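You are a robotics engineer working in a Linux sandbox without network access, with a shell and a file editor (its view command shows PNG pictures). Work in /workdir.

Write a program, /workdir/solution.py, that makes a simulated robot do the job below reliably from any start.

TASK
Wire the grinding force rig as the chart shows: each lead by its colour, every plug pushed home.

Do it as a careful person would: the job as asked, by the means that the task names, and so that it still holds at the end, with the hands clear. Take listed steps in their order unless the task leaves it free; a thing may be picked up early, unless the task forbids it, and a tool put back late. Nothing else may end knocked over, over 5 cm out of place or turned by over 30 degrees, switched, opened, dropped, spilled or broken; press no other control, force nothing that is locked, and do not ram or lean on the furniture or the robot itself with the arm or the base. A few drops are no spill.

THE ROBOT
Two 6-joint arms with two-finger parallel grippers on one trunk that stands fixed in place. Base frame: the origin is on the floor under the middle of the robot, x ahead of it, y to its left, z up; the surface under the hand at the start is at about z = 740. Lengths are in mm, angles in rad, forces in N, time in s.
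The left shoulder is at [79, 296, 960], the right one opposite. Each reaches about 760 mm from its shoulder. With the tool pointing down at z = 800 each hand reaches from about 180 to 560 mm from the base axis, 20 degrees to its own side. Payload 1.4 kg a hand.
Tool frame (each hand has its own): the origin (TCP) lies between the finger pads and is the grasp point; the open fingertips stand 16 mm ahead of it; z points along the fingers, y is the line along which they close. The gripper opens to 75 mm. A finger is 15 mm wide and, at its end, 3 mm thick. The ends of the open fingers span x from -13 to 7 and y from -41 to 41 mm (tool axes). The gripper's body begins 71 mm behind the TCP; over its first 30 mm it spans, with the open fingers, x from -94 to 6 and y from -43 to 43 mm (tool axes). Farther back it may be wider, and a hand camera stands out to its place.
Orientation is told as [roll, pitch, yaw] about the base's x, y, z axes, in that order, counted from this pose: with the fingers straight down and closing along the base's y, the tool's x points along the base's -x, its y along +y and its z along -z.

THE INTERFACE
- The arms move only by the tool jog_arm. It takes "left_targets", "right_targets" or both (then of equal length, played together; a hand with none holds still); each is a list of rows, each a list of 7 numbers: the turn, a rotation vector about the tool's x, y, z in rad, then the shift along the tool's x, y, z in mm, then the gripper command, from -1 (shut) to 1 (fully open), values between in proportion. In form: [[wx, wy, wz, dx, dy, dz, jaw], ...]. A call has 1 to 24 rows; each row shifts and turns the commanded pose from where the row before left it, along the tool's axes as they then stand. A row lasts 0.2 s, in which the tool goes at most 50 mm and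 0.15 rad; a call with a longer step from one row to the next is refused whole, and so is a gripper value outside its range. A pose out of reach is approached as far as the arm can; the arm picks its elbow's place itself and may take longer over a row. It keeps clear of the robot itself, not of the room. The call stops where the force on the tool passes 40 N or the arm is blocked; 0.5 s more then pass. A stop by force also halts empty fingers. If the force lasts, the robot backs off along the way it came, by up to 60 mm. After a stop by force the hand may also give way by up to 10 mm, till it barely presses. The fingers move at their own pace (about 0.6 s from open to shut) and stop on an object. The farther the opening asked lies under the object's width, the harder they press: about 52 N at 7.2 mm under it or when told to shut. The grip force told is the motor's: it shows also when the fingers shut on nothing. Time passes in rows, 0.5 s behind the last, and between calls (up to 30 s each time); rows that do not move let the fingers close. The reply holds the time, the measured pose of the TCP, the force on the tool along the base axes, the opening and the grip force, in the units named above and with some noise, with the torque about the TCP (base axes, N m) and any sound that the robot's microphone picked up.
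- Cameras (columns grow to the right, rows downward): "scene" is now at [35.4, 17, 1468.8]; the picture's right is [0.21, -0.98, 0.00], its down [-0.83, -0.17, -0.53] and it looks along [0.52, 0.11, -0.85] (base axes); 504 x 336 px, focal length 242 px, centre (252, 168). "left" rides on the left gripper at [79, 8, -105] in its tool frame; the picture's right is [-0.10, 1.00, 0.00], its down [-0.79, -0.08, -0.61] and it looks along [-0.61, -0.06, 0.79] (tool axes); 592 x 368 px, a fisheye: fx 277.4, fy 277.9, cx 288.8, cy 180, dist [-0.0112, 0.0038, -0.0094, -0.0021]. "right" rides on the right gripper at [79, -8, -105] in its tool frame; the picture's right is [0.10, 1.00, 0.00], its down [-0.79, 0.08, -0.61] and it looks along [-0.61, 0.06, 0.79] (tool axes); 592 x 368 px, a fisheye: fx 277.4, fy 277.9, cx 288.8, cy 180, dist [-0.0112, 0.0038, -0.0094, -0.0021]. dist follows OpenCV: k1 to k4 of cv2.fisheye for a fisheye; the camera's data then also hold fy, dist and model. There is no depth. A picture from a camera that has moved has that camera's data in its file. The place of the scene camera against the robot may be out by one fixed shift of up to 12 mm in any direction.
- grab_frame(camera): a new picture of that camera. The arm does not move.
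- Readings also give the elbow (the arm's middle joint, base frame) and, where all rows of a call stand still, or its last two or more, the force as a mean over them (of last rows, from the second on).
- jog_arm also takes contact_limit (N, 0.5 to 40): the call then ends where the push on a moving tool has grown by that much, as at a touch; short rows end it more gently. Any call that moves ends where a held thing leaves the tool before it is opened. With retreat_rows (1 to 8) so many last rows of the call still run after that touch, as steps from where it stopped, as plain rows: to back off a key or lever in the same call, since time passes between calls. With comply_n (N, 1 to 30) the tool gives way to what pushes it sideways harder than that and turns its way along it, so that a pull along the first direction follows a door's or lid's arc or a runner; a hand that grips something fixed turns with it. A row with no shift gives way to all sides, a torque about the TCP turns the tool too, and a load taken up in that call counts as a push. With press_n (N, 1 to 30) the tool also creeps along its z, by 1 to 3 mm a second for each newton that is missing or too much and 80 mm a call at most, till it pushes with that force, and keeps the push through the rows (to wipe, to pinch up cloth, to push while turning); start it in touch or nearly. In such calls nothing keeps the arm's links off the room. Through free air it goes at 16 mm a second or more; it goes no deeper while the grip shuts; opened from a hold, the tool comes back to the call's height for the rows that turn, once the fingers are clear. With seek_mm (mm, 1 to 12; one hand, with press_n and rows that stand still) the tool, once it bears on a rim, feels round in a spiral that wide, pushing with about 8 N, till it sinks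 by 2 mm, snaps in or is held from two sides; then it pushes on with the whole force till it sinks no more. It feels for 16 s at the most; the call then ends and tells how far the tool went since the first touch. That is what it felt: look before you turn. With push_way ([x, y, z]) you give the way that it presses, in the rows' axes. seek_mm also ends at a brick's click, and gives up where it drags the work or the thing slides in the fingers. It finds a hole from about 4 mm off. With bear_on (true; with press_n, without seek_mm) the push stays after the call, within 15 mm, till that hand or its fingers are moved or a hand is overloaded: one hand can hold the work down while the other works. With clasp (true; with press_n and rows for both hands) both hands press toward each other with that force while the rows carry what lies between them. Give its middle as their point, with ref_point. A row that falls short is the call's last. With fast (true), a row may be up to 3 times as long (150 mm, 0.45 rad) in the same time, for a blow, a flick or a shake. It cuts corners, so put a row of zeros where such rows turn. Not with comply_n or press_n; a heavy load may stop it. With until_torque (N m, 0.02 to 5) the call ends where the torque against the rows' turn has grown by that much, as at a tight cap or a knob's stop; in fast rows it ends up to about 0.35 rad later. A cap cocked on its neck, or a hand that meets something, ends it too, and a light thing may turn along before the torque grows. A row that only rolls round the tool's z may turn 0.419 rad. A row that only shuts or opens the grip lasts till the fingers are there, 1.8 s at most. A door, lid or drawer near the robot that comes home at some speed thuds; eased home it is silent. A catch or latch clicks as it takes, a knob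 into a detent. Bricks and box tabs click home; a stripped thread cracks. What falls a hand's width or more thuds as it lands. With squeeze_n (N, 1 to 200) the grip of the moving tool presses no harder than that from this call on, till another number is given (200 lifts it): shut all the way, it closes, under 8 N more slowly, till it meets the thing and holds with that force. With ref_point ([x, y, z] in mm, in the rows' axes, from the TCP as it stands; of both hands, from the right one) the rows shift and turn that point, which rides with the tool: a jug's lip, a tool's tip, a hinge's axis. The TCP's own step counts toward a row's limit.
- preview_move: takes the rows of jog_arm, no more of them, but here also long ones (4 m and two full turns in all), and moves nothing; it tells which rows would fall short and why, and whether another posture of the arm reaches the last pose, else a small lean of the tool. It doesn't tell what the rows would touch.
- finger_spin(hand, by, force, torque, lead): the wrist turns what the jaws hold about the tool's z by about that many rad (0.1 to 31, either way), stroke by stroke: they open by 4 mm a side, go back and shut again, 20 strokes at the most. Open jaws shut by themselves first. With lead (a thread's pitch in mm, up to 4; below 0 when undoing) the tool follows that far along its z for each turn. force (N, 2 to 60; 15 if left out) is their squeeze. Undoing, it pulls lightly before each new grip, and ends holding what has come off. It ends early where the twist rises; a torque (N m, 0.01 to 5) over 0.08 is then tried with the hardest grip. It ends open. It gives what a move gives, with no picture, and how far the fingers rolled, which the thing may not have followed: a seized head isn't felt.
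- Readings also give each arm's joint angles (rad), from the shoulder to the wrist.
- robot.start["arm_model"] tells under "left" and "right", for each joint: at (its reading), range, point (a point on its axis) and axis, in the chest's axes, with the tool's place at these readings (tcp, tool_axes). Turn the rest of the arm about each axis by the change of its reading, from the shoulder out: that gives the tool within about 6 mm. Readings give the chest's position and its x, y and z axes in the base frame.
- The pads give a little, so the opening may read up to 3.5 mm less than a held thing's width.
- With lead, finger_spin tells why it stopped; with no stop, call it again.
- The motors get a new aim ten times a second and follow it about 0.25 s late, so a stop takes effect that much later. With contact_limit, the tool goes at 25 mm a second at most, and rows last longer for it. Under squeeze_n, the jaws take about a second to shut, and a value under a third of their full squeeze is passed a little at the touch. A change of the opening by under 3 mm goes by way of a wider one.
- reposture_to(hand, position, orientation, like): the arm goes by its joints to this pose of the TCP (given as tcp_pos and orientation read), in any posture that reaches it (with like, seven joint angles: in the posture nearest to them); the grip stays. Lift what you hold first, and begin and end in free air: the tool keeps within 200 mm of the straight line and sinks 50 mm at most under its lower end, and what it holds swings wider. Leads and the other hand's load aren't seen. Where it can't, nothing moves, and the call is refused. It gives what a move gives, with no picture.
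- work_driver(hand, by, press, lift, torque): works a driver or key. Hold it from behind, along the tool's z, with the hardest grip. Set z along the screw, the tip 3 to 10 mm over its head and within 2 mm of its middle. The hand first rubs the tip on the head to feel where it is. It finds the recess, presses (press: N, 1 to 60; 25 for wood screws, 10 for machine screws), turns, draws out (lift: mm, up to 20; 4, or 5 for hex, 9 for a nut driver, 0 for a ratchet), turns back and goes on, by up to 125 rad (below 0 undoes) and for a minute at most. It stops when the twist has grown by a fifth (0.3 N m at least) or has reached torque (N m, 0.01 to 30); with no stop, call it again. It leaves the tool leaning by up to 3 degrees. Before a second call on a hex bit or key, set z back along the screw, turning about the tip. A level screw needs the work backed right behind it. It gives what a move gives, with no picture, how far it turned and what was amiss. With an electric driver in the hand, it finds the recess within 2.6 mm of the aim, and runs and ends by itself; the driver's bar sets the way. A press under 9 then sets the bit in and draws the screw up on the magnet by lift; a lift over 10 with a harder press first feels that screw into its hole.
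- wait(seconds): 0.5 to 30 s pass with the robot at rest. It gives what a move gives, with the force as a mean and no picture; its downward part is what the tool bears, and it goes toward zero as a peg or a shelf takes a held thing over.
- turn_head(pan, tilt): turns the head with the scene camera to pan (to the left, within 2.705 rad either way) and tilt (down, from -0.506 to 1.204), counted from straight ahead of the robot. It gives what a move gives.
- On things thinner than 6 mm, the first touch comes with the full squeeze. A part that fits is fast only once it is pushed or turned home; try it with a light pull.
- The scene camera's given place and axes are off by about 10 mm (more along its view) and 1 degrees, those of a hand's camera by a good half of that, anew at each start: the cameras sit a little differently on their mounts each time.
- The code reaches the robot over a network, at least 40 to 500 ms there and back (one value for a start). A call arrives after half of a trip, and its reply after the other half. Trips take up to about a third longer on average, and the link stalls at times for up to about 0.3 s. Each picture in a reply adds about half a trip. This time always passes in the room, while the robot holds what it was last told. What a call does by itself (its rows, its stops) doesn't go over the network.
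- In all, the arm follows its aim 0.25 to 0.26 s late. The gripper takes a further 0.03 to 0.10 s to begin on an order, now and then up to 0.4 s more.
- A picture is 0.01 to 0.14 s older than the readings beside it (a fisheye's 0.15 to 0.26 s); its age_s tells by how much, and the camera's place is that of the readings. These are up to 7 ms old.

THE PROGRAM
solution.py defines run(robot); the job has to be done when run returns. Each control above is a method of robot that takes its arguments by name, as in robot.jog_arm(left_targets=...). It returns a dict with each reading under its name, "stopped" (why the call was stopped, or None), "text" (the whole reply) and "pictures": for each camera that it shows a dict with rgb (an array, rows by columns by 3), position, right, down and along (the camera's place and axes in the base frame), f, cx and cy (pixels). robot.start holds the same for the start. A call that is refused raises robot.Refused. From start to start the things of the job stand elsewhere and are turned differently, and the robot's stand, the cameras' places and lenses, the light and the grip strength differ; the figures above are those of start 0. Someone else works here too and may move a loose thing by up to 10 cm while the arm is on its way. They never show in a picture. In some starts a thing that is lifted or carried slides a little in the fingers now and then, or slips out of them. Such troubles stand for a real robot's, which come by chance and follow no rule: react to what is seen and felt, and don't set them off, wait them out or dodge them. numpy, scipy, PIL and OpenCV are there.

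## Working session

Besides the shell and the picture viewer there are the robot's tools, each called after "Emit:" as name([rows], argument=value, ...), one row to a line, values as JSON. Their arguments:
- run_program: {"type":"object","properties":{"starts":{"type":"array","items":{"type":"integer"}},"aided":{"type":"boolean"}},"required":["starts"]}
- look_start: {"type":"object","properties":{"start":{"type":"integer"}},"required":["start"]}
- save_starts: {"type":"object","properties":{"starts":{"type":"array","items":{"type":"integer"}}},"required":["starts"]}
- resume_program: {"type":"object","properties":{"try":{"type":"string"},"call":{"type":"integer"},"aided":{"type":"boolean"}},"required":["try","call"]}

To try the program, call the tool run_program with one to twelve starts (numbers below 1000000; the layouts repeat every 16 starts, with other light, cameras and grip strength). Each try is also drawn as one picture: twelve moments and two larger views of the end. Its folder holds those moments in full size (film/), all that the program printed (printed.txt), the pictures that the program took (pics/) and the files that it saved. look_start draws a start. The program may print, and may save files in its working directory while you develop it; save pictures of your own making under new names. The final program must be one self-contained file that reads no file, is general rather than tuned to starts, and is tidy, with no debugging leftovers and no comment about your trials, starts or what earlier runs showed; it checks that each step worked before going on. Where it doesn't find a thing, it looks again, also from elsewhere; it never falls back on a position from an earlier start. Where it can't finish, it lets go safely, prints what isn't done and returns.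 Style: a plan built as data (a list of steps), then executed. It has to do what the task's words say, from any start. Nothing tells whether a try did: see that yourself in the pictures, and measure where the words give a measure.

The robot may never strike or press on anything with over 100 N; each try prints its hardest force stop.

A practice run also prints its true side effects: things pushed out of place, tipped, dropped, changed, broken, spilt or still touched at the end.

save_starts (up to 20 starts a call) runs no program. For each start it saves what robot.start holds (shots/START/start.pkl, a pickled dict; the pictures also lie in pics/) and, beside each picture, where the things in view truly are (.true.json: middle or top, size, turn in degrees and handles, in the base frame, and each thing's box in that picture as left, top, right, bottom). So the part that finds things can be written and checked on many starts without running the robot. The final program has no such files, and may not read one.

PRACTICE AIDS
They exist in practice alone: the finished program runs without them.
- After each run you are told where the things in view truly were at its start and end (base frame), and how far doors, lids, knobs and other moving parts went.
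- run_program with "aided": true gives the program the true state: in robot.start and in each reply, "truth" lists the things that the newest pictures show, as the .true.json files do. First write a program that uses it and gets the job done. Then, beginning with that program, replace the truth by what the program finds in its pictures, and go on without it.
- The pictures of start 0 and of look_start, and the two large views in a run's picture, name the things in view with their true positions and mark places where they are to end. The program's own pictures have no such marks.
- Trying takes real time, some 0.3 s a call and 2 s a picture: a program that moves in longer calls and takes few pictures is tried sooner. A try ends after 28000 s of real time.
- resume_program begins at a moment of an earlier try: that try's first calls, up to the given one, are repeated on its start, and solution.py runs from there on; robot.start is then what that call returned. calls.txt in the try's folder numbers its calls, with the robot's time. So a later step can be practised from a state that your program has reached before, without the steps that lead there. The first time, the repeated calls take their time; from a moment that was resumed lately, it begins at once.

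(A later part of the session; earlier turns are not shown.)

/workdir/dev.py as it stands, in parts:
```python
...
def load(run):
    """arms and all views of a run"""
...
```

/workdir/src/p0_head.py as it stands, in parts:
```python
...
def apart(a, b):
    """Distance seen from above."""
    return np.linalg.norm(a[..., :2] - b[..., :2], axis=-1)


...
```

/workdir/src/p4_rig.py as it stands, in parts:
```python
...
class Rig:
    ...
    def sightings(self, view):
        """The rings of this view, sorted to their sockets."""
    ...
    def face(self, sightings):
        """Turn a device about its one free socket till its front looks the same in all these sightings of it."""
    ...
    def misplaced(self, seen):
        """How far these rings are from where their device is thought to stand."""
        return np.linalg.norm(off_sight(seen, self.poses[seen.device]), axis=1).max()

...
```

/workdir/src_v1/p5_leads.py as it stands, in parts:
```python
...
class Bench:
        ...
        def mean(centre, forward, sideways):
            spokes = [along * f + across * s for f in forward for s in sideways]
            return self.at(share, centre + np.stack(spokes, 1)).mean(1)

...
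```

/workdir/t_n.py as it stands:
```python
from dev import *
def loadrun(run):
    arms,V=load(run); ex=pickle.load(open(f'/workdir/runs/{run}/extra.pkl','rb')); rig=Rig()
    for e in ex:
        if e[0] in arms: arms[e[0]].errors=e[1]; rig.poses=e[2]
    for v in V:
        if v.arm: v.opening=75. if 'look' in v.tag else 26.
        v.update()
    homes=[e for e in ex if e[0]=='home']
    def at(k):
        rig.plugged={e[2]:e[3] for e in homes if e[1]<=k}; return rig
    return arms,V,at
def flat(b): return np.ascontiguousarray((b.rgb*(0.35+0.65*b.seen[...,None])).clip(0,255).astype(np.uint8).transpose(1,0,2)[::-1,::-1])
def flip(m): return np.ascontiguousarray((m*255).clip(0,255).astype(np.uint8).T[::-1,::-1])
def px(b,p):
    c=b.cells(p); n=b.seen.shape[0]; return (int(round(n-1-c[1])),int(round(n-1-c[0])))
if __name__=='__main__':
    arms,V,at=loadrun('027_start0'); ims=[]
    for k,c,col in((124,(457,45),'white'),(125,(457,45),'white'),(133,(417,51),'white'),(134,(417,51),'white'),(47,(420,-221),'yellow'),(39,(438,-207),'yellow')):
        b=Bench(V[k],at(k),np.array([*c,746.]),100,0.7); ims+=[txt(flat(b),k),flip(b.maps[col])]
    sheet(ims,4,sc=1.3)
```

Emit:
run_program(starts=[29,30,31,34,38,39,40,36])

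```text
start 29: the program ran to its end; ended at 813 s after 610 calls; force stops 1, the hardest at 43 N; side effects: none; picture: runs/032_start29/film.png
truly, at the start (base frame, mm): red lead middle [439.0, 369.0, 742.0]; red plug middle [445.0, 574.0, 746.0], turned -2.0 degrees; red plug middle [433.0, 165.0, 746.0], turned -2.0 degrees; green lead middle [337.0, 218.0, 742.0]; green plug middle [381.0, 417.0, 746.0], turned -12.0 degrees; green plug middle [293.0, 18.0, 746.0], turned -12.0 degrees; blue lead middle [236.0, 218.0, 742.0]; blue plug middle [242.0, 423.0, 746.0], turned -1.0 degrees; blue plug middle [231.0, 13.0, 746.0], turned -2.0 degrees; white lead middle [394.0, -63.0, 742.0]; white plug middle [407.0, 81.0, 746.0], turned -5.0 degrees; white plug middle [382.0, -207.0, 746.0], turned -5.0 degrees; yellow lead middle [316.0, -102.0, 742.0]; yellow plug middle [357.0, 37.0, 746.0], turned -16.0 degrees; yellow plug middle [276.0, -241.0, 746.0], turned -16.0 degrees; force plate middle [550.0, 391.0, 789.0], turned -62.0 degrees
truly, at the end (base frame, mm): red lead middle [364.0, 273.0, 758.0]; red plug middle [467.0, 398.0, 779.0], turned -59.0 degrees; red plug middle [454.0, 185.0, 779.0], turned 91.0 degrees; green lead middle [375.0, 232.0, 761.0]; green plug middle [488.0, 358.0, 779.0], turned -58.0 degrees; green plug middle [452.0, 140.0, 780.0], turned 92.0 degrees; blue lead middle [379.0, 259.0, 761.0]; blue plug middle [509.0, 319.0, 779.0], turned -60.0 degrees; blue plug middle [456.0, 230.0, 780.0], turned 89.0 degrees; white lead middle [395.0, -5.0, 768.0]; white plug middle [449.0, 69.0, 780.0], turned -88.0 degrees; white plug middle [487.0, -43.0, 780.0], turned 96.0 degrees; yellow lead middle [445.0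, -189.0, 764.0]; yellow plug middle [490.0, -113.0, 779.0], turned -81.0 degrees; yellow plug middle [541.0, -230.0, 779.0], turned 82.0 degrees; force plate middle [550.0, 391.0, 789.0], turned -62.0 degrees
TROUBLE connect ('blue',) socket A of the amplifier is not where it was
   CATCH UP [-15.04  13.03 -22.4 ]
real 1101 cpu 43 pics 127

start 30: the program ran to its end; ended at 750 s after 582 calls; force stops 0; side effects: none; picture: runs/032_start30/film.png
truly, at the start (base frame, mm): red lead middle [465.0, 372.0, 742.0]; red plug middle [473.0, 576.0, 746.0], turned -2.0 degrees; red plug middle [457.0, 167.0, 746.0], turned -2.0 degrees; green lead middle [483.0, 296.0, 742.0]; green plug middle [503.0, 500.0, 746.0], turned -6.0 degrees; green plug middle [463.0, 93.0, 746.0], turned -6.0 degrees; blue lead middle [393.0, 287.0, 742.0]; blue plug middle [380.0, 492.0, 746.0], turned 4.0 degrees; blue plug middle [406.0, 83.0, 746.0], turned 4.0 degrees; white lead middle [470.0, -188.0, 742.0]; white plug middle [482.0, -44.0, 746.0], turned -4.0 degrees; white plug middle [459.0, -333.0, 746.0], turned -5.0 degrees; yellow lead middle [445.0, -119.0, 742.0]; yellow plug middle [462.0, 25.0, 746.0], turned -6.0 degrees; yellow plug middle [429.0, -263.0, 746.0], turned -6.0 degrees; heat probe middle [557.0, -265.0, 803.0], turned -94.0 degrees
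truly, at the end (base frame, mm): red lead middle [432.0, 313.0, 757.0]; red plug middle [533.0, 442.0, 779.0], turned -91.0 degrees; red plug middle [495.0, 179.0, 779.0], turned 100.0 degrees; green lead middle [429.0, 263.0, 760.0]; green plug middle [527.0, 396.0, 780.0], turned -93.0 degrees; green plug middle [497.0, 135.0, 780.0], turned 93.0 degrees; blue lead middle [401.0, 285.0, 759.0]; blue plug middle [521.0, 352.0, 779.0], turned -92.0 degrees; blue plug middle [492.0, 224.0, 779.0], turned 98.0 degrees; white lead middle [424.0, -7.0, 771.0]; white plug middle [499.0, 64.0, 780.0], turned -87.0 degrees; white plug middle [501.0, -50.0, 780.0], turned 90.0 degrees; yellow lead middle [421.0, -197.0, 769.0]; yellow plug middle [497.0, -120.0, 780.0], turned -93.0 degrees; yellow plug middle [491.0, -261.0, 779.0], turned 92.0 degrees
real 1040 cpu 37 pics 115

start 31: the program ran to its end; ended at 660 s after 462 calls; force stops 0; side effects: none; picture: runs/032_start31/film.png
truly, at the start (base frame, mm): red lead middle [414.0, 251.0, 742.0]; red plug middle [408.0, 456.0, 746.0], turned 2.0 degrees; red plug middle [420.0, 47.0, 746.0], turned 2.0 degrees; green lead middle [298.0, 135.0, 744.0]; green plug middle [255.0, 326.0, 747.0], turned 23.0 degrees; green plug middle [305.0, -67.0, 746.0], turned 4.0 degrees; blue lead middle [307.0, 298.0, 742.0]; blue plug middle [342.0, 497.0, 746.0], turned -9.0 degrees; blue plug middle [254.0, 101.0, 746.0], turned -12.0 degrees; white lead middle [299.0, -100.0, 742.0]; white plug middle [318.0, 42.0, 746.0], turned -10.0 degrees; white plug middle [266.0, -242.0, 746.0], turned -10.0 degrees; yellow lead middle [359.0, -178.0, 742.0]; yellow plug middle [403.0, -40.0, 746.0],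 turned -18.0 degrees; yellow plug middle [316.0, -316.0, 746.0], turned -18.0 degrees; logger middle [522.0, -129.0, 782.0], turned -94.0 degrees
truly, at the end (base frame, mm): red lead middle [385.0, 223.0, 758.0]; red plug middle [500.0, 344.0, 779.0], turned -68.0 degrees; red plug middle [460.0, 130.0, 779.0], turned 94.0 degrees; green lead middle [392.0, 182.0, 762.0]; green plug middle [514.0, 301.0, 779.0], turned -68.0 degrees; green plug middle [461.0, 85.0, 780.0], turned 92.0 degrees; blue lead middle [389.0, 215.0, 761.0]; blue plug middle [528.0, 258.0, 780.0], turned -73.0 degrees; blue plug middle [459.0, 175.0, 779.0], turned 95.0 degrees; white lead middle [377.0, -43.0, 771.0]; white plug middle [462.0, 16.0, 780.0], turned -89.0 degrees; white plug middle [450.0, -88.0, 780.0], turned 85.0 degrees; yellow lead middle [380.0, -241.0, 769.0]; yellow plug middle [444.0, -158.0, 780.0], turned -91.0 degrees; yellow plug middle [458.0, -306.0, 780.0], turned 101.0 degrees
real 915 cpu 27 pics 99

start 34: the program ran to its end; ended at 661 s after 531 calls; force stops 0; side effects: none; picture: runs/032_start34/film.png
truly, at the start (base frame, mm): red lead middle [485.0, 125.0, 742.0]; red plug middle [510.0, 328.0, 746.0], turned -7.0 degrees; red plug middle [460.0, -78.0, 746.0], turned -7.0 degrees; green lead middle [432.0, 111.0, 742.0]; green plug middle [443.0, 316.0, 746.0], turned -3.0 degrees; green plug middle [421.0, -93.0, 746.0], turned -3.0 degrees; blue lead middle [348.0, 86.0, 742.0]; blue plug middle [326.0, 289.0, 746.0], turned 6.0 degrees; blue plug middle [369.0, -118.0, 746.0], turned 6.0 degrees; white lead middle [505.0, -380.0, 742.0]; white plug middle [537.0, -239.0, 746.0], turned -13.0 degrees;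 white plug middle [472.0, -521.0, 746.0], turned -13.0 degrees; yellow lead middle [399.0, -392.0, 742.0]; yellow plug middle [416.0, -248.0, 746.0], turned -7.0 degrees; yellow plug middle [381.0, -536.0, 746.0], turned -7.0 degrees; force plate middle [590.0, 169.0, 789.0], turned -80.0 degrees
truly, at the end (base frame, mm): red lead middle [447.0, 53.0, 763.0]; red plug middle [520.0, -30.0, 780.0], turned -90.0 degrees; red plug middle [513.0, 202.0, 780.0], turned 101.0 degrees; green lead middle [447.0, 19.0, 758.0]; green plug middle [520.0, 157.0, 780.0], turned -78.0 degrees; green plug middle [520.0, -75.0, 780.0], turned 87.0 degrees; blue lead middle [417.0, 46.0, 761.0]; blue plug middle [528.0, 113.0, 780.0], turned -80.0 degrees; blue plug middle [520.0, 15.0, 780.0], turned 89.0 degrees; white lead middle [470.0, -219.0, 771.0]; white plug middle [519.0, -145.0, 780.0], turned -88.0 degrees; white plug middle [566.0, -246.0, 780.0], turned 95.0 degrees; yellow lead middle [475.0, -390.0, 767.0]; yellow plug middle [572.0, -315.0, 779.0], turned -79.0 degrees; yellow plug middle [518.0, -450.0, 779.0], turned 107.0 degrees
TROUBLE connect ('white',) the logger is not found again
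TROUBLE connect ('green',) the fingers missed the green lead
real 946 cpu 40 pics 121

start 38: the program ran to its end; ended at 1271 s after 1000 calls; force stops 0; side effects: none; picture: runs/032_start38/film.png
truly, at the start (base frame, mm): red lead middle [431.0, 126.0, 742.0]; red plug middle [437.0, 331.0, 746.0], turned -2.0 degrees; red plug middle [425.0, -78.0, 746.0], turned -2.0 degrees; green lead middle [302.0, 29.0, 743.0]; green plug middle [360.0, 222.0, 749.0], turned 18.0 degrees; green plug middle [244.0, -163.0, 746.0], turned -17.0 degrees; blue lead middle [340.0, 201.0, 743.0]; blue plug middle [382.0, 395.0, 746.0], turned -7.0 degrees; blue plug middle [345.0, 14.0, 747.0], turned 17.0 degrees; white lead middle [416.0, -351.0, 742.0]; white plug middle [418.0, -207.0, 746.0], turned 0.0 degrees; white plug middle [414.0, -496.0, 746.0], turned -1.0 degrees; yellow lead middle [419.0, -356.0, 744.0]; yellow plug middle [367.0, -220.0, 746.0], turned 16.0 degrees; yellow plug middle [477.0, -490.0, 746.0], turned 21.0 degrees; logger middle [505.0, -238.0, 782.0], turned -91.0 degrees
truly, at the end (base frame, mm): green lead middle [302.0, 30.0, 742.0]; green plug middle [244.0, -164.0, 746.0], turned -16.0 degrees; white lead middle [395.0, -252.0, 761.0]; white plug middle [438.0, -186.0, 747.0], turned 179.0 degrees; white plug middle [430.0, -202.0, 779.0], turned 91.0 degrees; yellow lead middle [336.0, -351.0, 756.0]; yellow plug middle [429.0, -272.0, 780.0], turned -90.0 degrees; yellow plug middle [351.0, -468.0, 747.0], turned -134.0 degrees; logger middle [505.0, -238.0, 782.0], turned -91.0 degrees; amplifier middle [556.0, -6.0, 782.0], turned -87.0 degrees; heat probe middle [504.0, -393.0, 803.0], turned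 -85.0 degrees
TROUBLE connect ('yellow',) the yellow plug does not go in
TROUBLE connect ('yellow',) the yellow plug does not go in
TROUBLE connect ('yellow',) the yellow plug does not go in
TROUBLE connect ('yellow',) the yellow plug does not go in
TROUBLE connect ('white',) there is no way to lay the white plug free
TROUBLE connect ('white',) there is no way to lay the white plug free
TROUBLE connect ('white',) there is no way to lay the white plug free
TROUBLE connect ('white',) there is no way to lay the white plug free
Traceback (most recent call last):
  File "solution.py", line 1614, in run
    try: _run(robot)
         ~~~~^^^^^^^
  File "solution.py", line 1588, in run
    job.execute(plan + [Step(job.inspect, (side,), 2) for side in sorted(job.surveyed)])
    ~~~~~~~~~~~^^^^^^^^^^^^^^^^^^^^^^^^^^^^^^^^^^^^^^^^^^^^^^^^^^^^^^^^^^^^^^^^^^^^^^^^^
  File "solution.py", line 1572, in execute
    action(*arguments)
    ~~~~~~^^^^^^^^^^^^
  File "solution.py", line 1533, in connect
    hold = self.take(arm, colour, plug, grasp)
  File "solution.py", line 1302, in take
    self.close_on(arm, spot, grasp, PLUG_WIDTH)
    ~~~~~~~~~~~~~^^^^^^^^^^^^^^^^^^^^^^^^^^^^^^
  File "solution.py", line 1272, in close_on
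    arm.go(grasp_pose(spot, grasp, 27), rest=0)
    ~~~~~~^^^^^^^^^^^^^^^^^^^^^^^^^^^^^^^^^^^^^
  File "solution.py", line 264, in go
    if self.trace(targets + targets[-1:] * rest, step):
       ~~~~~~~~~~^^^^^^^^^^^^^^^^^^^^^^^^^^^^^^^^^^^^^
  File "solution.py", line 258, in trace
    return self.play([self.chain.forward(q)[:2] for q in targets], step)
           ~~~~~~~~~^^^^^^^^^^^^^^^^^^^^^^^^^^^^^^^^^^^^^^^^^^^^^^^^^^^^
  File "solution.py", line 246, in play
    self.take_reply(self.robot.jog_arm(**{self.side + "_targets": rows[first:first + 24]}))
                    ~~~~~~~~~~~~~~~~~~^^^^^^^^^^^^^^^^^^^^^^^^^^^^^^^^^^^^^^^^^^^^^^^^^^^^
  File "solution.py", line 1605, in jog_arm
    if s.n>1000: raise RuntimeError('dev budget')
                 ^^^^^^^^^^^^^^^^^^^^^^^^^^^^^^^^
RuntimeError: dev budget
real 1882 cpu 55 pics 199

start 39: the program ran to its end; ended at 875 s after 613 calls; force stops 0; side effects: none; picture: runs/032_start39/film.png
truly, at the start (base frame, mm): red lead middle [463.0, 225.0, 742.0]; red plug middle [470.0, 430.0, 746.0], turned -2.0 degrees; red plug middle [455.0, 20.0, 746.0], turned -2.0 degrees; green lead middle [421.0, 200.0, 742.0]; green plug middle [421.0, 405.0, 746.0], turned 0.0 degrees; green plug middle [421.0, -5.0, 746.0], turned 0.0 degrees; blue lead middle [373.0, 102.0, 742.0]; blue plug middle [384.0, 306.0, 746.0], turned -3.0 degrees; blue plug middle [363.0, -103.0, 746.0], turned -3.0 degrees; white lead middle [485.0, -306.0, 742.0]; white plug middle [470.0, -162.0, 746.0], turned 6.0 degrees; white plug middle [500.0, -450.0, 746.0], turned 6.0 degrees; yellow lead middle [434.0, -244.0, 742.0]; yellow plug middle [424.0, -99.0, 746.0], turned 4.0 degrees; yellow plug middle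 [444.0, -388.0, 746.0], turned 4.0 degrees; logger middle [575.0, -179.0, 782.0], turned -91.0 degrees
truly, at the end (base frame, mm): red lead middle [409.0, 162.0, 758.0]; red plug middle [485.0, 297.0, 779.0], turned -79.0 degrees; red plug middle [512.0, 58.0, 780.0], turned 97.0 degrees; green lead middle [412.0, 117.0, 759.0]; green plug middle [489.0, 252.0, 779.0], turned -80.0 degrees; green plug middle [516.0, 13.0, 779.0], turned 99.0 degrees; blue lead middle [395.0, 133.0, 759.0]; blue plug middle [492.0, 208.0, 780.0], turned -84.0 degrees; blue plug middle [508.0, 103.0, 779.0], turned 101.0 degrees; white lead middle [434.0, -119.0, 757.0]; white plug middle [512.0, -38.0, 746.0], turned -65.0 degrees; white plug middle [500.0, -142.0, 780.0], turned 91.0 degrees; yellow lead middle [424.0, -276.0, 768.0]; yellow plug middle [499.0, -212.0, 779.0], turned -87.0 degrees; yellow plug middle [500.0, -318.0, 780.0], turned 77.0 degrees
TROUBLE connect ('white',) the logger is not found again
TROUBLE connect ('white',) the logger is not found again
TROUBLE connect ('white',) the logger is not found again
TROUBLE connect ('white',) the logger is not found again
TROUBLE connect ('white',) the amplifier is not found again
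TROUBLE connect ('white',) the right arm cannot look at [581. 636. 746.]
TROUBLE connect ('white',) the right arm cannot look at [581. 636. 746.]
TROUBLE connect ('white',) the right arm cannot look at [581. 636. 746.]
TROUBLE connect ('white',) the right arm cannot look at [581. 636. 746.]
TROUBLE connect ('white',) the right arm cannot look at [581. 636. 746.]
TROUBLE connect ('white',) the right arm cannot look at [581. 636. 746.]
TROUBLE connect ('white',) the right arm cannot look at [581. 636. 746.]
NOT DONE white amplifier OUT
real 1155 cpu 52 pics 165

start 40: the program ran to its end; ended at 683 s after 470 calls; force stops 0; side effects: none; picture: runs/032_start40/film.png
truly, at the start (base frame, mm): red lead middle [425.0, 214.0, 742.0]; red plug middle [432.0, 419.0, 746.0], turned -2.0 degrees; red plug middle [417.0, 10.0, 746.0], turned -2.0 degrees; green lead middle [389.0, 137.0, 742.0]; green plug middle [381.0, 341.0, 746.0], turned 2.0 degrees; green plug middle [397.0, -68.0, 746.0], turned 2.0 degrees; blue lead middle [310.0, 71.0, 742.0]; blue plug middle [308.0, 276.0, 746.0], turned 1.0 degrees; blue plug middle [312.0, -134.0, 746.0], turned 0.0 degrees; white lead middle [431.0, -297.0, 742.0]; white plug middle [425.0, -152.0, 746.0], turned 2.0 degrees; white plug middle [436.0, -442.0, 746.0], turned 2.0 degrees; yellow lead middle [339.0, -280.0, 742.0]; yellow plug middle [367.0, -138.0, 746.0], turned -11.0 degrees; yellow plug middle [310.0, -422.0, 746.0], turned -11.0 degrees; force plate middle [518.0, 253.0, 789.0], turned -78.0 degrees
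truly, at the end (base frame, mm): red lead middle [372.0, 139.0, 758.0]; red plug middle [439.0, 282.0, 779.0], turned -70.0 degrees; red plug middle [481.0, 31.0, 780.0], turned 90.0 degrees; green lead middle [376.0, 95.0, 760.0]; green plug middle [449.0, 239.0, 779.0], turned -71.0 degrees; green plug middle [480.0, -14.0, 780.0], turned 91.0 degrees; blue lead middle [366.0, 109.0, 759.0]; blue plug middle [458.0, 195.0, 779.0], turned -74.0 degrees; blue plug middle [482.0, 75.0, 780.0], turned 92.0 degrees; white lead middle [403.0, -155.0, 770.0]; white plug middle [478.0, -84.0, 780.0], turned -91.0 degrees; white plug middle [479.0, -198.0, 779.0], turned 97.0 degrees; yellow lead middle [422.0, -354.0, 768.0]; yellow plug middle [482.0, -268.0, 779.0], turned -84.0 degrees; yellow plug middle [503.0, -406.0, 780.0], turned 99.0 degrees
real 928 cpu 27 pics 102

start 36: the program ran to its end; ended at 1162 s after 1000 calls; force stops 0; side effects: none; picture: runs/032_start36/film.png
truly, at the start (base frame, mm): red lead middle [523.0, 335.0, 742.0]; red plug middle [565.0, 536.0, 746.0], turned -11.0 degrees; red plug middle [481.0, 135.0, 746.0], turned -12.0 degrees; green lead middle [419.0, 265.0, 742.0]; green plug middle [420.0, 469.0, 746.0], turned 0.0 degrees; green plug middle [418.0, 60.0, 746.0], turned 0.0 degrees; blue lead middle [354.0, 337.0, 742.0]; blue plug middle [392.0, 538.0, 746.0], turned -11.0 degrees; blue plug middle [315.0, 136.0, 746.0], turned -11.0 degrees; white lead middle [350.0, -122.0, 742.0]; white plug middle [343.0, 22.0, 746.0], turned 3.0 degrees; white plug middle [358.0, -267.0, 746.0], turned 3.0 degrees; yellow lead middle [385.0, -54.0, 742.0]; yellow plug middle [375.0, 90.0, 746.0],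 turned 4.0 degrees; yellow plug middle [394.0, -199.0, 746.0], turned 4.0 degrees; logger middle [576.0, -83.0, 782.0], turned -87.0 degrees
truly, at the end (base frame, mm): red lead middle [501.0, 293.0, 747.0]; red plug middle [454.0, 420.0, 748.0], turned 178.0 degrees; red plug middle [512.0, 159.0, 780.0], turned -91.0 degrees; green lead middle [451.0, 174.0, 759.0]; green plug middle [549.0, 322.0, 781.0], turned -44.0 degrees; green plug middle [511.0, 112.0, 779.0], turned 97.0 degrees; blue lead middle [502.0, 187.0, 769.0]; blue plug middle [581.0, 291.0, 781.0], turned -48.0 degrees; blue plug middle [513.0, 204.0, 780.0], turned 90.0 degrees; white lead middle [427.0, -14.0, 769.0]; white plug middle [511.0, 44.0, 780.0], turned -89.0 degrees; white plug middle [499.0, -51.0, 780.0], turned 95.0 degrees; yellow lead middle [453.0, -208.0, 767.0]; yellow plug middle [502.0, -121.0, 779.0], turned -81.0 degrees; yellow plug middle [543.0, -255.0, 780.0], turned 110.0 degrees; force plate middle [598.0, 373.0, 790.0], turned -44.0 degrees
TROUBLE connect ('red',) socket B of the amplifier is not where it was
TROUBLE connect ('red',) socket B of the amplifier is not where it was
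TROUBLE connect ('red',) socket B of the amplifier is not where it was
TROUBLE connect ('red',) socket B of the amplifier is not where it was
TROUBLE connect ('red',) socket B of the amplifier is not where it was
TROUBLE connect ('red',) socket B of the amplifier is not where it was
TROUBLE connect ('red',) socket B of the amplifier is not where it was
TROUBLE connect ('red',) socket B of the amplifier is not where it was
TROUBLE connect ('red',) no end of the red lead can be taken
Traceback (most recent call last):
  File "solution.py", line 1614, in run
    try: _run(robot)
         ~~~~^^^^^^^
  File "solution.py", line 1588, in run
    job.execute(plan + [Step(job.inspect, (side,), 2) for side in sorted(job.surveyed)])
    ~~~~~~~~~~~^^^^^^^^^^^^^^^^^^^^^^^^^^^^^^^^^^^^^^^^^^^^^^^^^^^^^^^^^^^^^^^^^^^^^^^^^
  File "solution.py", line 1572, in execute
    action(*arguments)
    ~~~~~~^^^^^^^^^^^^
  File "solution.py", line 1533, in connect
    hold = self.take(arm, colour, plug, grasp)
  File "solution.py", line 1302, in take
    self.close_on(arm, spot, grasp, PLUG_WIDTH)
    ~~~~~~~~~~~~~^^^^^^^^^^^^^^^^^^^^^^^^^^^^^^
  File "solution.py", line 1278, in close_on
    if arm.creep(FINGERTIP, goal, down, gaps)[0] > 9:
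       ~~~~~~~~~^^^^^^^^^^^^^^^^^^^^^^^^^^^^^
  File "solution.py", line 276, in creep
    if self.play([(self.command[0] + step * min(1.0, 25 / np.linalg.norm(step)), self.command[1])]):
       ~~~~~~~~~^^^^^^^^^^^^^^^^^^^^^^^^^^^^^^^^^^^^^^^^^^^^^^^^^^^^^^^^^^^^^^^^^^^^^^^^^^^^^^^^^^^
  File "solution.py", line 246, in play
    self.take_reply(self.robot.jog_arm(**{self.side + "_targets": rows[first:first + 24]}))
                    ~~~~~~~~~~~~~~~~~~^^^^^^^^^^^^^^^^^^^^^^^^^^^^^^^^^^^^^^^^^^^^^^^^^^^^
  File "solution.py", line 1605, in jog_arm
    if s.n>1000: raise RuntimeError('dev budget')
                 ^^^^^^^^^^^^^^^^^^^^^^^^^^^^^^^^
RuntimeError: dev budget
real 1661 cpu 56 pics 218
```

```bash
cd /workdir; grep -v "lag" runs/032_start39/trace.txt | cut -c1-200 | head -90; cat runs/032_*/trace.txt | grep lag | python3 -c "
import sys,re,numpy as np
A=np.array([[float(x) for x in re.findall(r'-?\d+\.?\d*',l)] for l in sys.stdin]); n=np.linalg.norm(A[:,:3],axis=1); print(len(A),A.mean(0).round(3),A.std(0).round(3),np.quantile(n,[.5,.9,.99,1]))"
```

```text
left 8 14 [0.21 0.3  0.32 0.39] {'force plate': array([503.29, 252.57,   0.07]), 'amplifier': array([528.95,  23.48,   0.08])}
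{'red': [([453.0, 18.0], -90, 0.72), ([466.0, 428.0], 88, 0.72)], 'green': [([420.0, 403.0], 90, 0.7), ([419.0, -7.0], -90, 0.69)], 'blue': [([361.0, -107.0], -93, 0.72), ([383.0, 301.0], 86, 0.67)], 
right 11 30 [0.3  1.   1.24 1.89] {'force plate': array([503.29, 252.57,   0.07]), 'amplifier': array([525.14,  27.29,   0.09]), 'logger': array([ 512.54, -175.28,   -0.01]), 'heat probe': array([ 513
{'red': [([452.0, 21.0], -90, 0.73), ([466.0, 428.0], 88, 0.72)], 'green': [([417.0, -4.0], -90, 0.73), ([420.0, 403.0], 90, 0.7)], 'blue': [([360.0, -99.0], -92, 0.73), ([383.0, 301.0], 86, 0.67)], '
white ('logger', 'FORCE') [ 498.33 -448.55  746.  ] -83 0.8210188 call 54 pic 25
   clutter [np.int64(0), np.int64(0), np.int64(0)] 1200.0 False
   near -1.7 1.3 2.3 0.65161294
   down [ 0.81  0.34 -0.01] -2.5 [-1.8, 0.9, 2.5] [ 2.3   0.1  -4.15]
   down [ 1.3  -0.14 -0.66] -2.5 [-3.7, 0.7, 3.2] [ 0.58  1.14 -5.56]
   hold 0.25 -0.5 2.75
   hold -1.0 -4.0 1.08
   ring score 0.59
   ring [-0.   -0.04 -0.83] [-0.17 -0.94  0.  ]
   hold 1.0 3.75 0.94
   ring score 0.55
   ring [-0.   -0.27 -0.86] [ 0.02 -1.21  0.  ]
   before [-4.77 -0.35 -0.31] 12.2
   in [ 0.79  0.11 -0.48] 12.2
   push 6 [ 6.2  -0.34  3.37] 12.2
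      ! 87 heard: snap
   push 8.5 [11.72  0.94  3.14] 12.2
   rest [ 8.89 -1.49  1.17] 12.2
   seated white 0.76 -0.43
   relocate logger
connect white: the logger is not found again
   relocate logger
   moved [ 1.39  1.59 -0.01]
   relocate heat probe
   moved [ 0.5  -0.92  0.  ]
   relocate amplifier
   moved [-0.76  0.   -0.  ]
   relocate logger
connect white: the logger is not found again
   relocate logger
   moved [ 0.14 -0.09  0.  ]
   relocate heat probe
   moved [-0.13  0.15  0.  ]
   relocate logger
connect white: the logger is not found again
   relocate logger
   moved [ 0.36 -0.04  0.  ]
   relocate heat probe
   moved [-0.89  0.31  0.  ]
   relocate logger
connect white: the logger is not found again
red ('force plate', 'X') [466.62 428.38 746.  ] 88 0.79759645 call 176 pic 72
   clutter [np.int64(0), np.int64(0), np.int64(0)] 211.0252 False
   near 2.3 0.6 0.2 0.80453414
   down [-0.95 -0.12  1.68] -2.5 [-3.0, -0.4, 4.3] [ -0.69  -0.07 -10.85]
   hold 0.0 0.5 2.31
   hold -0.25 0.25 2.55
   ring score 0.51
   ring [-0.    0.05 -0.3 ] [-0.79  0.17  0.  ]
   hold 0.0 0.0 2.08
   ring score 0.53
   ring [-0.    0.03  0.05] [-0.26  0.91  0.  ]
   before [-4.48 -0.74  0.22] 11.7
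   in [ 0.78 -0.76  0.1 ] 11.7
   push 6 [ 4.85 -0.51  2.23] 11.7
      ! 206 heard: snap
   push 8.5 [ 8.91 -0.72  2.93] 11.7
   rest [ 7.18 -0.79  1.02] 11.7
   seated red 0.82 -0.29
red ('amplifier', 'B') [461.21 -18.19 746.  ] -67 0.7552722 call 214 pic 79
   clutter [np.int64(0), np.int64(0), np.int64(0)] 66.12411 False
   near 1.3 1.0 -0.6 0.8342776
   down [-1.22  0.58  1.47] -2.5 [-3.5, 3.3, 5.5] [  0.31   1.71 -14.06]
   hold 0.25 -0.25 3.04
   hold -0.75 -0.25 2.7
   ring score 0.46
   ring [ 0.02 -0.18 -0.09] [ 2.48 -0.94  0.  ]
   hold 0.25 0.0 2.34
   ring score 0.55
   ring [ 0.   -0.03 -0.66] [2.44 0.   0.  ]
   before [-4.7   0.43  0.45] 11.7
   in [2.85 0.23 0.62] 11.7
   push 6 [ 8.74 -1.37  2.21] 11.7
      ! 244 heard: snap
   push 8.5 [13.86 -1.88  2.72] 11.7
   rest [10.7   0.7   1.25] 11.7
   seated red 0.71 -0.58
   relocate logger
   moved [-2.46  1.09  0.  ]
   relocate heat probe
   moved [ 0.63 -0.11  0.  ]
yellow ('logger', 'HEAT') [419.79 -96.15 746.  ] 92 0.6981791 call 263 pic 91
   clutter [np.int64(169), np.int64(151), np.int64(138)] 1.3822365 True
yellow ('heat probe', 'OUT') [ 443.07 -387.34  746.  ] -86 0.7601953 call 265 pic 92
   clutter [np.int64(0), np.int64(0), np.int64(0)] 154.45529 False
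   near 1.4 0.5 -0.1 0.78938377
1146 [ 0.596 -0.287  0.238 -0.001  0.001 -0.004] [5.807 4.719 4.571 0.018 0.016 0.031] [  3.54964675   7.49566541  27.4104336  105.53378606]
```

```bash
cd /workdir && grep -v "lag" runs/032_start38/trace.txt | cut -c1-200 | head -150
```

```text
left 8 13 [0.26 0.48 0.5  0.51] {'force plate': array([517.3 , 232.01,   0.33]), 'amplifier': array([466.  , -10.89,   0.06])}
{'red': [([427.0, -78.0], -90, 0.73), ([436.0, 329.0], 88, 0.7)], 'green': [([247.0, -166.0], -106, 0.79), ([361.0, 221.0], 79, 0.71)], 'blue': [([346.0, 13.0], -66, 0.78), ([380.0, 394.0], 83, 0.7)],
right 11 29 [0.45 0.98 2.03 3.03] {'force plate': array([517.3 , 232.01,   0.33]), 'amplifier': array([463.  , -12.03,   0.06]), 'logger': array([ 441.93, -237.89,   -0.01]), 'heat probe': array([ 443
{'red': [([427.0, -78.0], -90, 0.73), ([436.0, 329.0], 88, 0.7)], 'green': [([247.0, -166.0], -106, 0.79), ([361.0, 221.0], 79, 0.71)], 'blue': [([342.0, 12.0], -67, 0.75), ([380.0, 394.0], 83, 0.7)],
red ('force plate', 'X') [434.79 330.74 746.  ] 89 0.7483581 call 55 pic 25
   clutter [np.int64(0), np.int64(0), np.int64(0)] 1200.0 False
   near 5.7 -1.4 -0.1 0.7790847
   down [ 0.   -0.05  2.46] -2.5 [-2.5, -1.2, 5.3] [ -1.49   1.77 -11.23]
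   hold 0.75 0.25 2.8
   hold 0.25 0.0 2.77
   ring score 0.49
   ring [-0.02  0.05  1.22] [0.44 2.76 0.  ]
   hold -0.25 0.0 2.47
   ring score 0.54
   ring [-0.02  0.06  1.02] [0.67 0.03 0.  ]
   before [-4.59 -1.43 -0.62] 11.7
   in [-0.48  0.11  0.15] 11.7
   push 6 [3.36 0.25 1.42] 11.7
      ! 85 heard: snap
   push 8.5 [8.51 0.21 1.76] 11.7
   rest [5.87 0.59 0.38] 11.7
   seated red 0.76 -0.21
red ('amplifier', 'B') [423.52 -93.04 746.  ] -76 0.747184 call 91 pic 31
   clutter [np.int64(0), np.int64(0), np.int64(0)] 1200.0 False
   near -2.6 -1.3 0.0 0.83733183
   down [-1.23  1.05  0.24] -2.5 [-3.5, 3.6, 3.6] [ 3.15  1.14 -8.95]
   down [-1.03  0.48 -0.05] -2.5 [-5.3, 5.8, 7.0] [  5.27   0.87 -11.4 ]
   hold 1.25 1.0 3.13
   hold 0.0 0.25 3.03
   ring score 0.43
   ring [ 0.   -0.01  0.58] [3.81 3.96 0.  ]
   hold 0.0 -0.25 2.3
   ring score 0.51
   ring [ 0.01 -0.15  0.67] [ 0.7  -0.14  0.  ]
   before [-5.21  0.6  -0.47] 12.0
   in [-0.39 -0.2  -0.1 ] 12.0
   push 6 [3.9  0.44 0.32] 12.0
      ! 124 heard: snap
   push 8.5 [9.26 0.52 0.86] 11.7
   rest [ 6.14  1.67 -0.03] 11.7
   seated red 0.77 -0.52
yellow ('heat probe', 'OUT') [ 474.2  -488.31  746.  ] -69 0.7885142 call 131 pic 37
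   clutter [np.int64(0), np.int64(0), np.int64(0)] 1200.0 False
yellow ('logger', 'HEAT') [ 363.86 -222.14  746.  ] 105 0.770534 call 133 pic 38
   clutter [np.int64(0), np.int64(0), np.int64(0)] 1200.0 False
   near 5.6 -1.0 1.0 0.7994774
   down [0.99 0.36 2.37] -2.5 [-1.3, -0.2, 5.9] [-4.83  1.16 -9.9 ]
   hold 0.25 1.0 3.1
   hold 0.5 -0.25 2.9
   ring score 0.59
   ring [-0.   -0.01 -1.31] [-0.5   0.18  0.  ]
   hold 0.0 -0.25 2.67
   ring score 0.56
   ring [-0.01 -0.16 -1.24] [-0.4   0.38  0.  ]
   before [-4.69 -0.25 -0.51] 11.7
   in [ 1.13  0.51 -1.72] 11.7
   push 6 [6.41 1.11 1.56] 11.7
   push 8.5 [10.82  1.56  1.94] 11.7
      ! 164 heard: snap
   push 10.5 [13.52  1.94  2.3 ] 11.7
   rest [10.04 -0.72  1.11] 11.7
   seated yellow 0.98 -0.36
yellow ('heat probe', 'OUT') [ 473.39 -489.03  746.  ] -69 0.7859281 call 170 pic 44
   clutter [np.int64(0), np.int64(0), np.int64(0)] 1200.0 False
   SHIFT yellow (np.float64(40.5), Pinch(cost=np.float64(10.5), spot=array([ 473.39, -489.03,  746.  ]), yaw=np.float64(-1.2085218671195663), reach=0.0, grasp=Grasp(yaw=np.float64(-1.2085218671195663)
   down [-1.73  1.52 -2.84] -5 [-3.9, 1.1, 1.8] [ 4.79  0.19 -7.26]
   down [ 3.32 -0.75 -2.39] -5 [2.7, -3.1, 3.9] [-4.37  4.06 -7.95]
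   width 12.0
yellow ('heat probe', 'OUT') [ 343.35 -511.21  746.  ] -67 0.8106969 call 194 pic 47
   clutter [np.int64(0), np.int64(0), np.int64(0)] 1200.0 False
   near 0.7 -0.4 -2.3 0.8358177
   down [-0.25 -0.19  0.03] -2.5 [-0.9, 1.1, 4.5] [-2.4   1.62 -5.15]
   hold 2.0 2.75 2.12
   hold -0.25 0.25 1.52
   ring score 0.38
   ring [-0.    0.01 -1.1 ] [-0.87  0.24  0.  ]
   hold -0.25 0.25 1.47
   ring score 0.48
   ring [ 0.   -0.01 -0.76] [-0.49 -0.61  0.  ]
   before [-3.79  0.29  0.11] 12.0
   in [ 2.96 -0.09 -0.41] 12.0
   push 6 [10.42  4.    6.75] 12.0
   push 8.5 [11.67  4.06  3.59] 12.0
   push 10.5 [12.16  3.75  3.22] 12.0
   push 12 [12.6   4.57  3.3 ] 12.0
   rest [9.57 2.99 1.16] 12.0
   out [-12.14   0.27 -10.31] 11.7
   hold 0.0 0.25 1.3
   ring score 0.46
   ring [-0.    0.01 -0.51] [-0.43  0.36  0.  ]
   before [-3.44 -0.37  1.1 ] 11.7
   in [2.27 0.29 0.35] 11.7
   push 6 [11.    3.87  6.03] 11.7
   push 8.5 [12.39  4.01  3.53] 11.7
   push 10.5 [12.84  4.27  3.43] 11.7
   push 12 [13.14  4.3   2.96] 11.7
   rest [10.09  2.49  0.95] 11.7
   out [-9.42  0.64 -9.25] 11.7
   hold 2.0 0.0 1.23
   ring score 0.49
   ring [ 0.   -0.01 -0.2 ] [-0.1  -0.35  0.  ]
   before [-3.62  1.14  1.13] 11.7
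   in [3.64 0.29 0.13] 11.7
   push 6 [11.78  3.1   4.19] 11.7
   push 8.5 [12.82  3.63  2.74] 11.7
   push 10.5 [13.24  4.38  2.88] 11.7
   push 12 [13.4   4.52  2.97] 11.7
   rest [10.06  2.69  1.32] 11.7
   out [-10.95   0.4   -9.26] 11.7
   hold -1.75 -0.75 1.56
   ring score 0.4
   ring [-0.    0.01  0.03] [-0.01  0.23  0.  ]
   before [-2.82  1.16  0.55] 11.7
   in [4.25 0.28 0.7 ] 11.7
   push 6 [11.55  4.2   4.7 ] 11.7
   push 8.5 [12.73  4.59  3.99] 11.7
   push 10.5 [13.25  4.34  4.11] 11.7
   push 12 [13.38  4.61  3.72] 11.7
   rest [10.32  2.98  1.93] 11.7
   out [-11.06   0.03 -10.2 ] 11.7
   hold -0.25 0.25 1.65
   ring score 0.51
   ring [ 0.   -0.01 -0.25] [-0.16 -0.27  0.  ]
   before [-3.71  0.5   0.89] 11.7
   in [ 3.17 -0.17  0.39] 11.7
   push 6 [11.26  2.76  4.15] 11.7
   push 8.5 [12.84  2.11  2.48] 11.7
   push 10.5 [13.42  2.57  2.8 ] 11.7
   push 12 [13.6   2.67  2.99] 11.7
   rest [10.48  0.96  1.01] 11.7
   out [-9.15  0.26 -8.17] 11.7
   hold 0.0 0.25 1.49
   ring score 0.56
   ring [ 0.   -0.   -0.16] [-0.11 -0.06  0.  ]
   before [-4.15  0.31  0.32] 11.7
   in [ 2.79  0.05 -0.1 ] 11.7
   push 6 [11.74  3.89  6.49] 11.7
   push 8.5 [13.05  4.6   3.41] 11.7
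   push 10.5 [13.63  5.21  3.03] 11.7
   push 12 [13.89  5.7   2.99] 11.7
   rest [10.83  3.31  0.82] 11.7
   out [-10.67   0.24  -9.59] 11.7
connect yellow: the yellow plug does not go in
yellow ('heat probe', 'OUT') [ 347.23 -510.94  746.  ] -67 0.7966308 call 330 pic 63
   clutter [np.int64(0), np.int64(0), np.int64(0)] 1200.0 False
   near 0.8 -1.2 -0.9 0.8362239
   down [0.28 0.02 0.02] -2.5 [-1.2, 2.5, 6.7] [-3.16  1.2  -5.68]
   hold 0.5 1.25 2.57
   hold -0.5 0.25 1.68
   ring score 0.44
```

```bash
cd /workdir && cat show2.py; python3 - <<'E'
from t_n import *
arms,V,at=loadrun('032_start38')
print([(k,v.tag) for k,v in enumerate(V)][44:66])
E
grep -n "lag" runs/032_start38/trace.txt | sed -n 46,64p; python3 show2.py 032_start38 49,50,51,52,53,54 3
```

```text
from dev import *
run=sys.argv[1]; ks=[int(x) for x in sys.argv[2].split(',')]; cols=int(sys.argv[3]) if len(sys.argv)>3 else 3
d=f'runs/{run}'; log,st=pickle.load(open(d+'/log.pkl','rb'))
fs=[f for f in sorted(glob.glob(d+'/pics/*.png'),key=lambda f:int(os.path.basename(f).split('_')[0])) if not os.path.basename(f).startswith('000_')]
ims=[]
for k in ks:
    im=cv2.imread(fs[k])[:,:,::-1]
    if 'scene' not in fs[k]: im=im[::-1,::-1]
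    ims.append(txt(np.ascontiguousarray(im),f'{k} {log[k][2]}',sz=.55,xy=(2,16)))
sheet(ims,cols,sc=float(sys.argv[4]) if len(sys.argv)>4 else min(1,2.7/cols))
[(44, 'look_down/examine'), (45, 'look_down/shift'), (46, 'shift/connect'), (47, 'look_down/examine'), (48, 'take/connect'), (49, 'take/connect'), (50, 'sight_socket/plug_in'), (51, 'sight_socket/plug_in'), (52, 'push_home/plug_in'), (53, 'sight_socket/plug_in'), (54, 'push_home/plug_in'), (55, 'sight_socket/plug_in'), (56, 'push_home/plug_in'), (57, 'sight_socket/plug_in'), (58, 'push_home/plug_in'), (59, 'sight_socket/plug_in'), (60, 'push_home/plug_in'), (61, 'sight_socket/plug_in'), (62, 'push_home/plug_in'), (63, 'look_down/examine'), (64, 'take/connect'), (65, 'take/connect')]
110:      lag [-2.2 -3.8  3.9] [-0.01 -0.01  0.  ]
115:      lag [-0.3  0.9 12.1] [-0. -0.  0.]
116:      lag [ 1.6 -1.   3.9] [-0.01 -0.01  0.01]
119:      lag [-2.2  2.  -2.8] [ 0.    0.01 -0.  ]
122:      lag [4.1 0.9 4.6] [-0.   -0.02  0.01]
124:      lag [1.9 0.8 0.4] [-0.01 -0.01  0.  ]
128:      lag [ 4.   1.5 -0.2] [-0.   -0.01 -0.  ]
139:      lag [ 1.1  3.2 -1.4] [-0.   -0.01  0.01]
141:      lag [1.8 2.4 2.2] [-0.   -0.01  0.  ]
152:      lag [ 1.3  2.  -1.1] [-0.   -0.01  0.01]
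154:      lag [1.2 2.7 0.5] [ 0.   -0.01  0.01]
165:      lag [ 1.7  2.9 -1.5] [-0.01 -0.01  0.01]
167:      lag [2.2 2.1 1.8] [-0.01 -0.01  0.  ]
178:      lag [ 1.3  2.6 -2.1] [-0.01 -0.01  0.01]
180:      lag [2.4 2.4 3.5] [ 0.   -0.01  0.  ]
191:      lag [ 1.6  0.9 -1.1] [-0.01 -0.01  0.01]
193:      lag [2.9 1.7 2.7] [ 0.   -0.01  0.  ]
204:      lag [ 1.2  3.1 -0.9] [-0.   -0.01  0.01]
207:      lag [-0.9  0.3 -1.4] [0.01 0.   0.  ]
```

View /workdir/v/a.png

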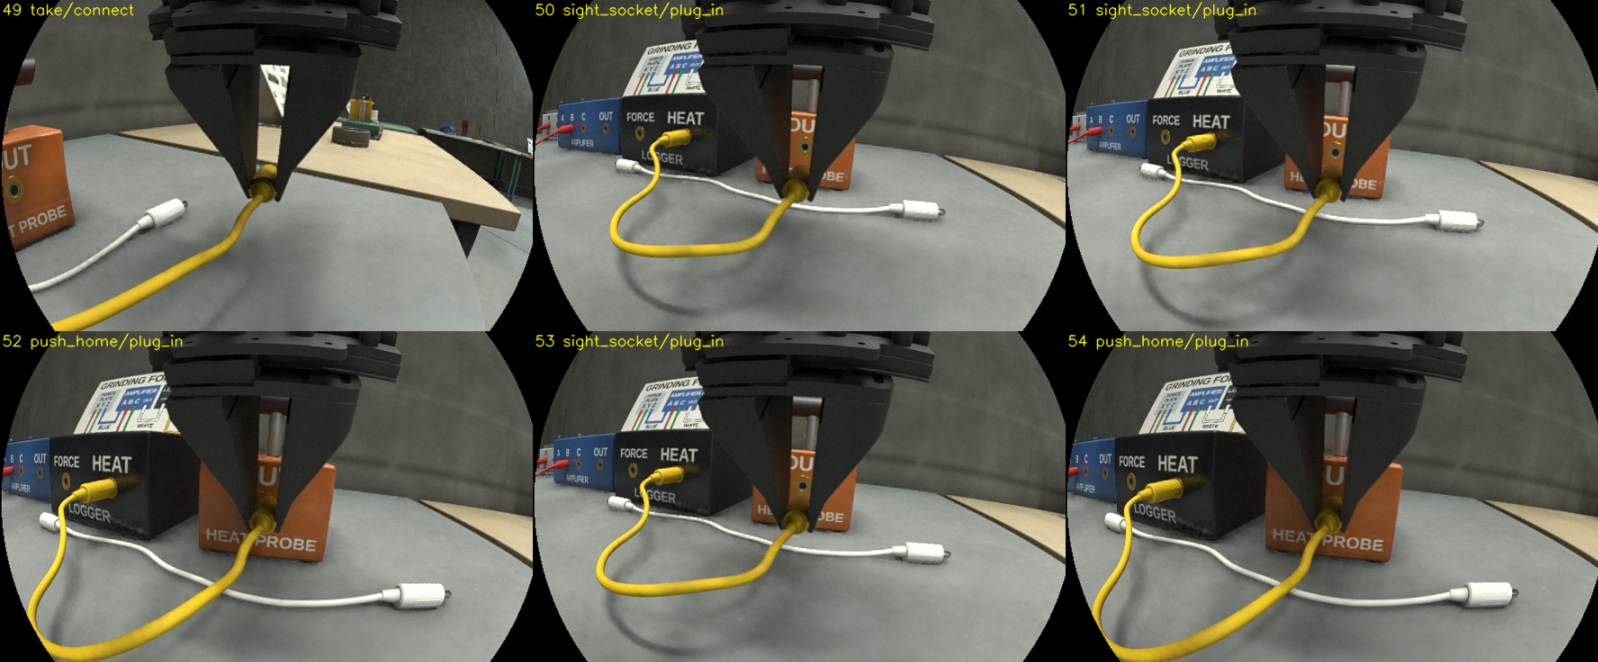

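```bash
cd /workdir && cat > t_aim.py <<'E'
from t_n import *
for run in sorted(glob.glob(f'runs/{sys.argv[1]}_*')):
    if not os.path.isdir(run): continue
    ex=pickle.load(open(run+'/extra.pkl','rb')); o=[]
    for e in ex:
        if e[0]=='aim' and e[2][0]=='heat probe': o.append(round(float(e[5]),2))
    print(run[-2:],o[:12])
E
python3 t_aim.py 032; python3 - <<'E'
from t_n import *
arms,V,at=loadrun('032_start38'); rig=at(0)
S=[s for v in V[:25] if v.cam=='right' for s in rig.sightings(v) if s.device=='heat probe']
S=sorted(S,key=lambda s:apart(s.view.place,rig.poses['heat probe']))
for s in S: print(s.view.tag,s.view.place,rig.misplaced(s))
for n in(2,3,4,6):
    rig.face(S[:n]); print(n,rig.poses['heat probe'])
print(V[52].q, V[52].place, V[42].q)
E
```

```text
29 [-0.22, -0.22]
30 [-0.07, -0.07]
31 [0.15, 0.15]
34 [0.17, 0.17]
36 [0.28, 0.28]
38 [0.08, 0.08, 0.08, 0.08, 0.08, 0.08, 0.08, 0.08, 0.08, 0.08, 0.08, 0.08]
39 [-0.3, -0.3]
40 [0.1, 0.1]
look_at/survey [ 282.8  -366.82  909.92] 0.5326244951337115
look_at/survey [ 281.86 -521.69  912.33] 2.6108684359108394
scan/survey [ 242.1  -362.05  975.68] 0.9590979865888005
look_at/survey [ 276.88 -272.54  898.48] 0.943882810601291
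look_at/survey [ 222.26 -398.6   869.77] 0.643947580995205
look_down/search [ 246.52 -263.36  991.41] 2.4357811880397278
look_at/survey [ 219.4  -243.06  869.24] 0.5488424357525014
scan/survey [ 235.37 -101.2   974.15] 0.5804517272984324
2 [ 443.17 -397.8     0.08]
3 [ 443.17 -397.8     0.08]
4 [ 443.17 -397.8     0.08]
6 [ 443.17 -397.8     0.08]
[-0.33  0.41  2.36 -0.24  1.33 -0.4 ] [ 297.92 -423.71  816.4 ] [ 0.13  0.25  2.61 -0.3   1.68  0.03]
```

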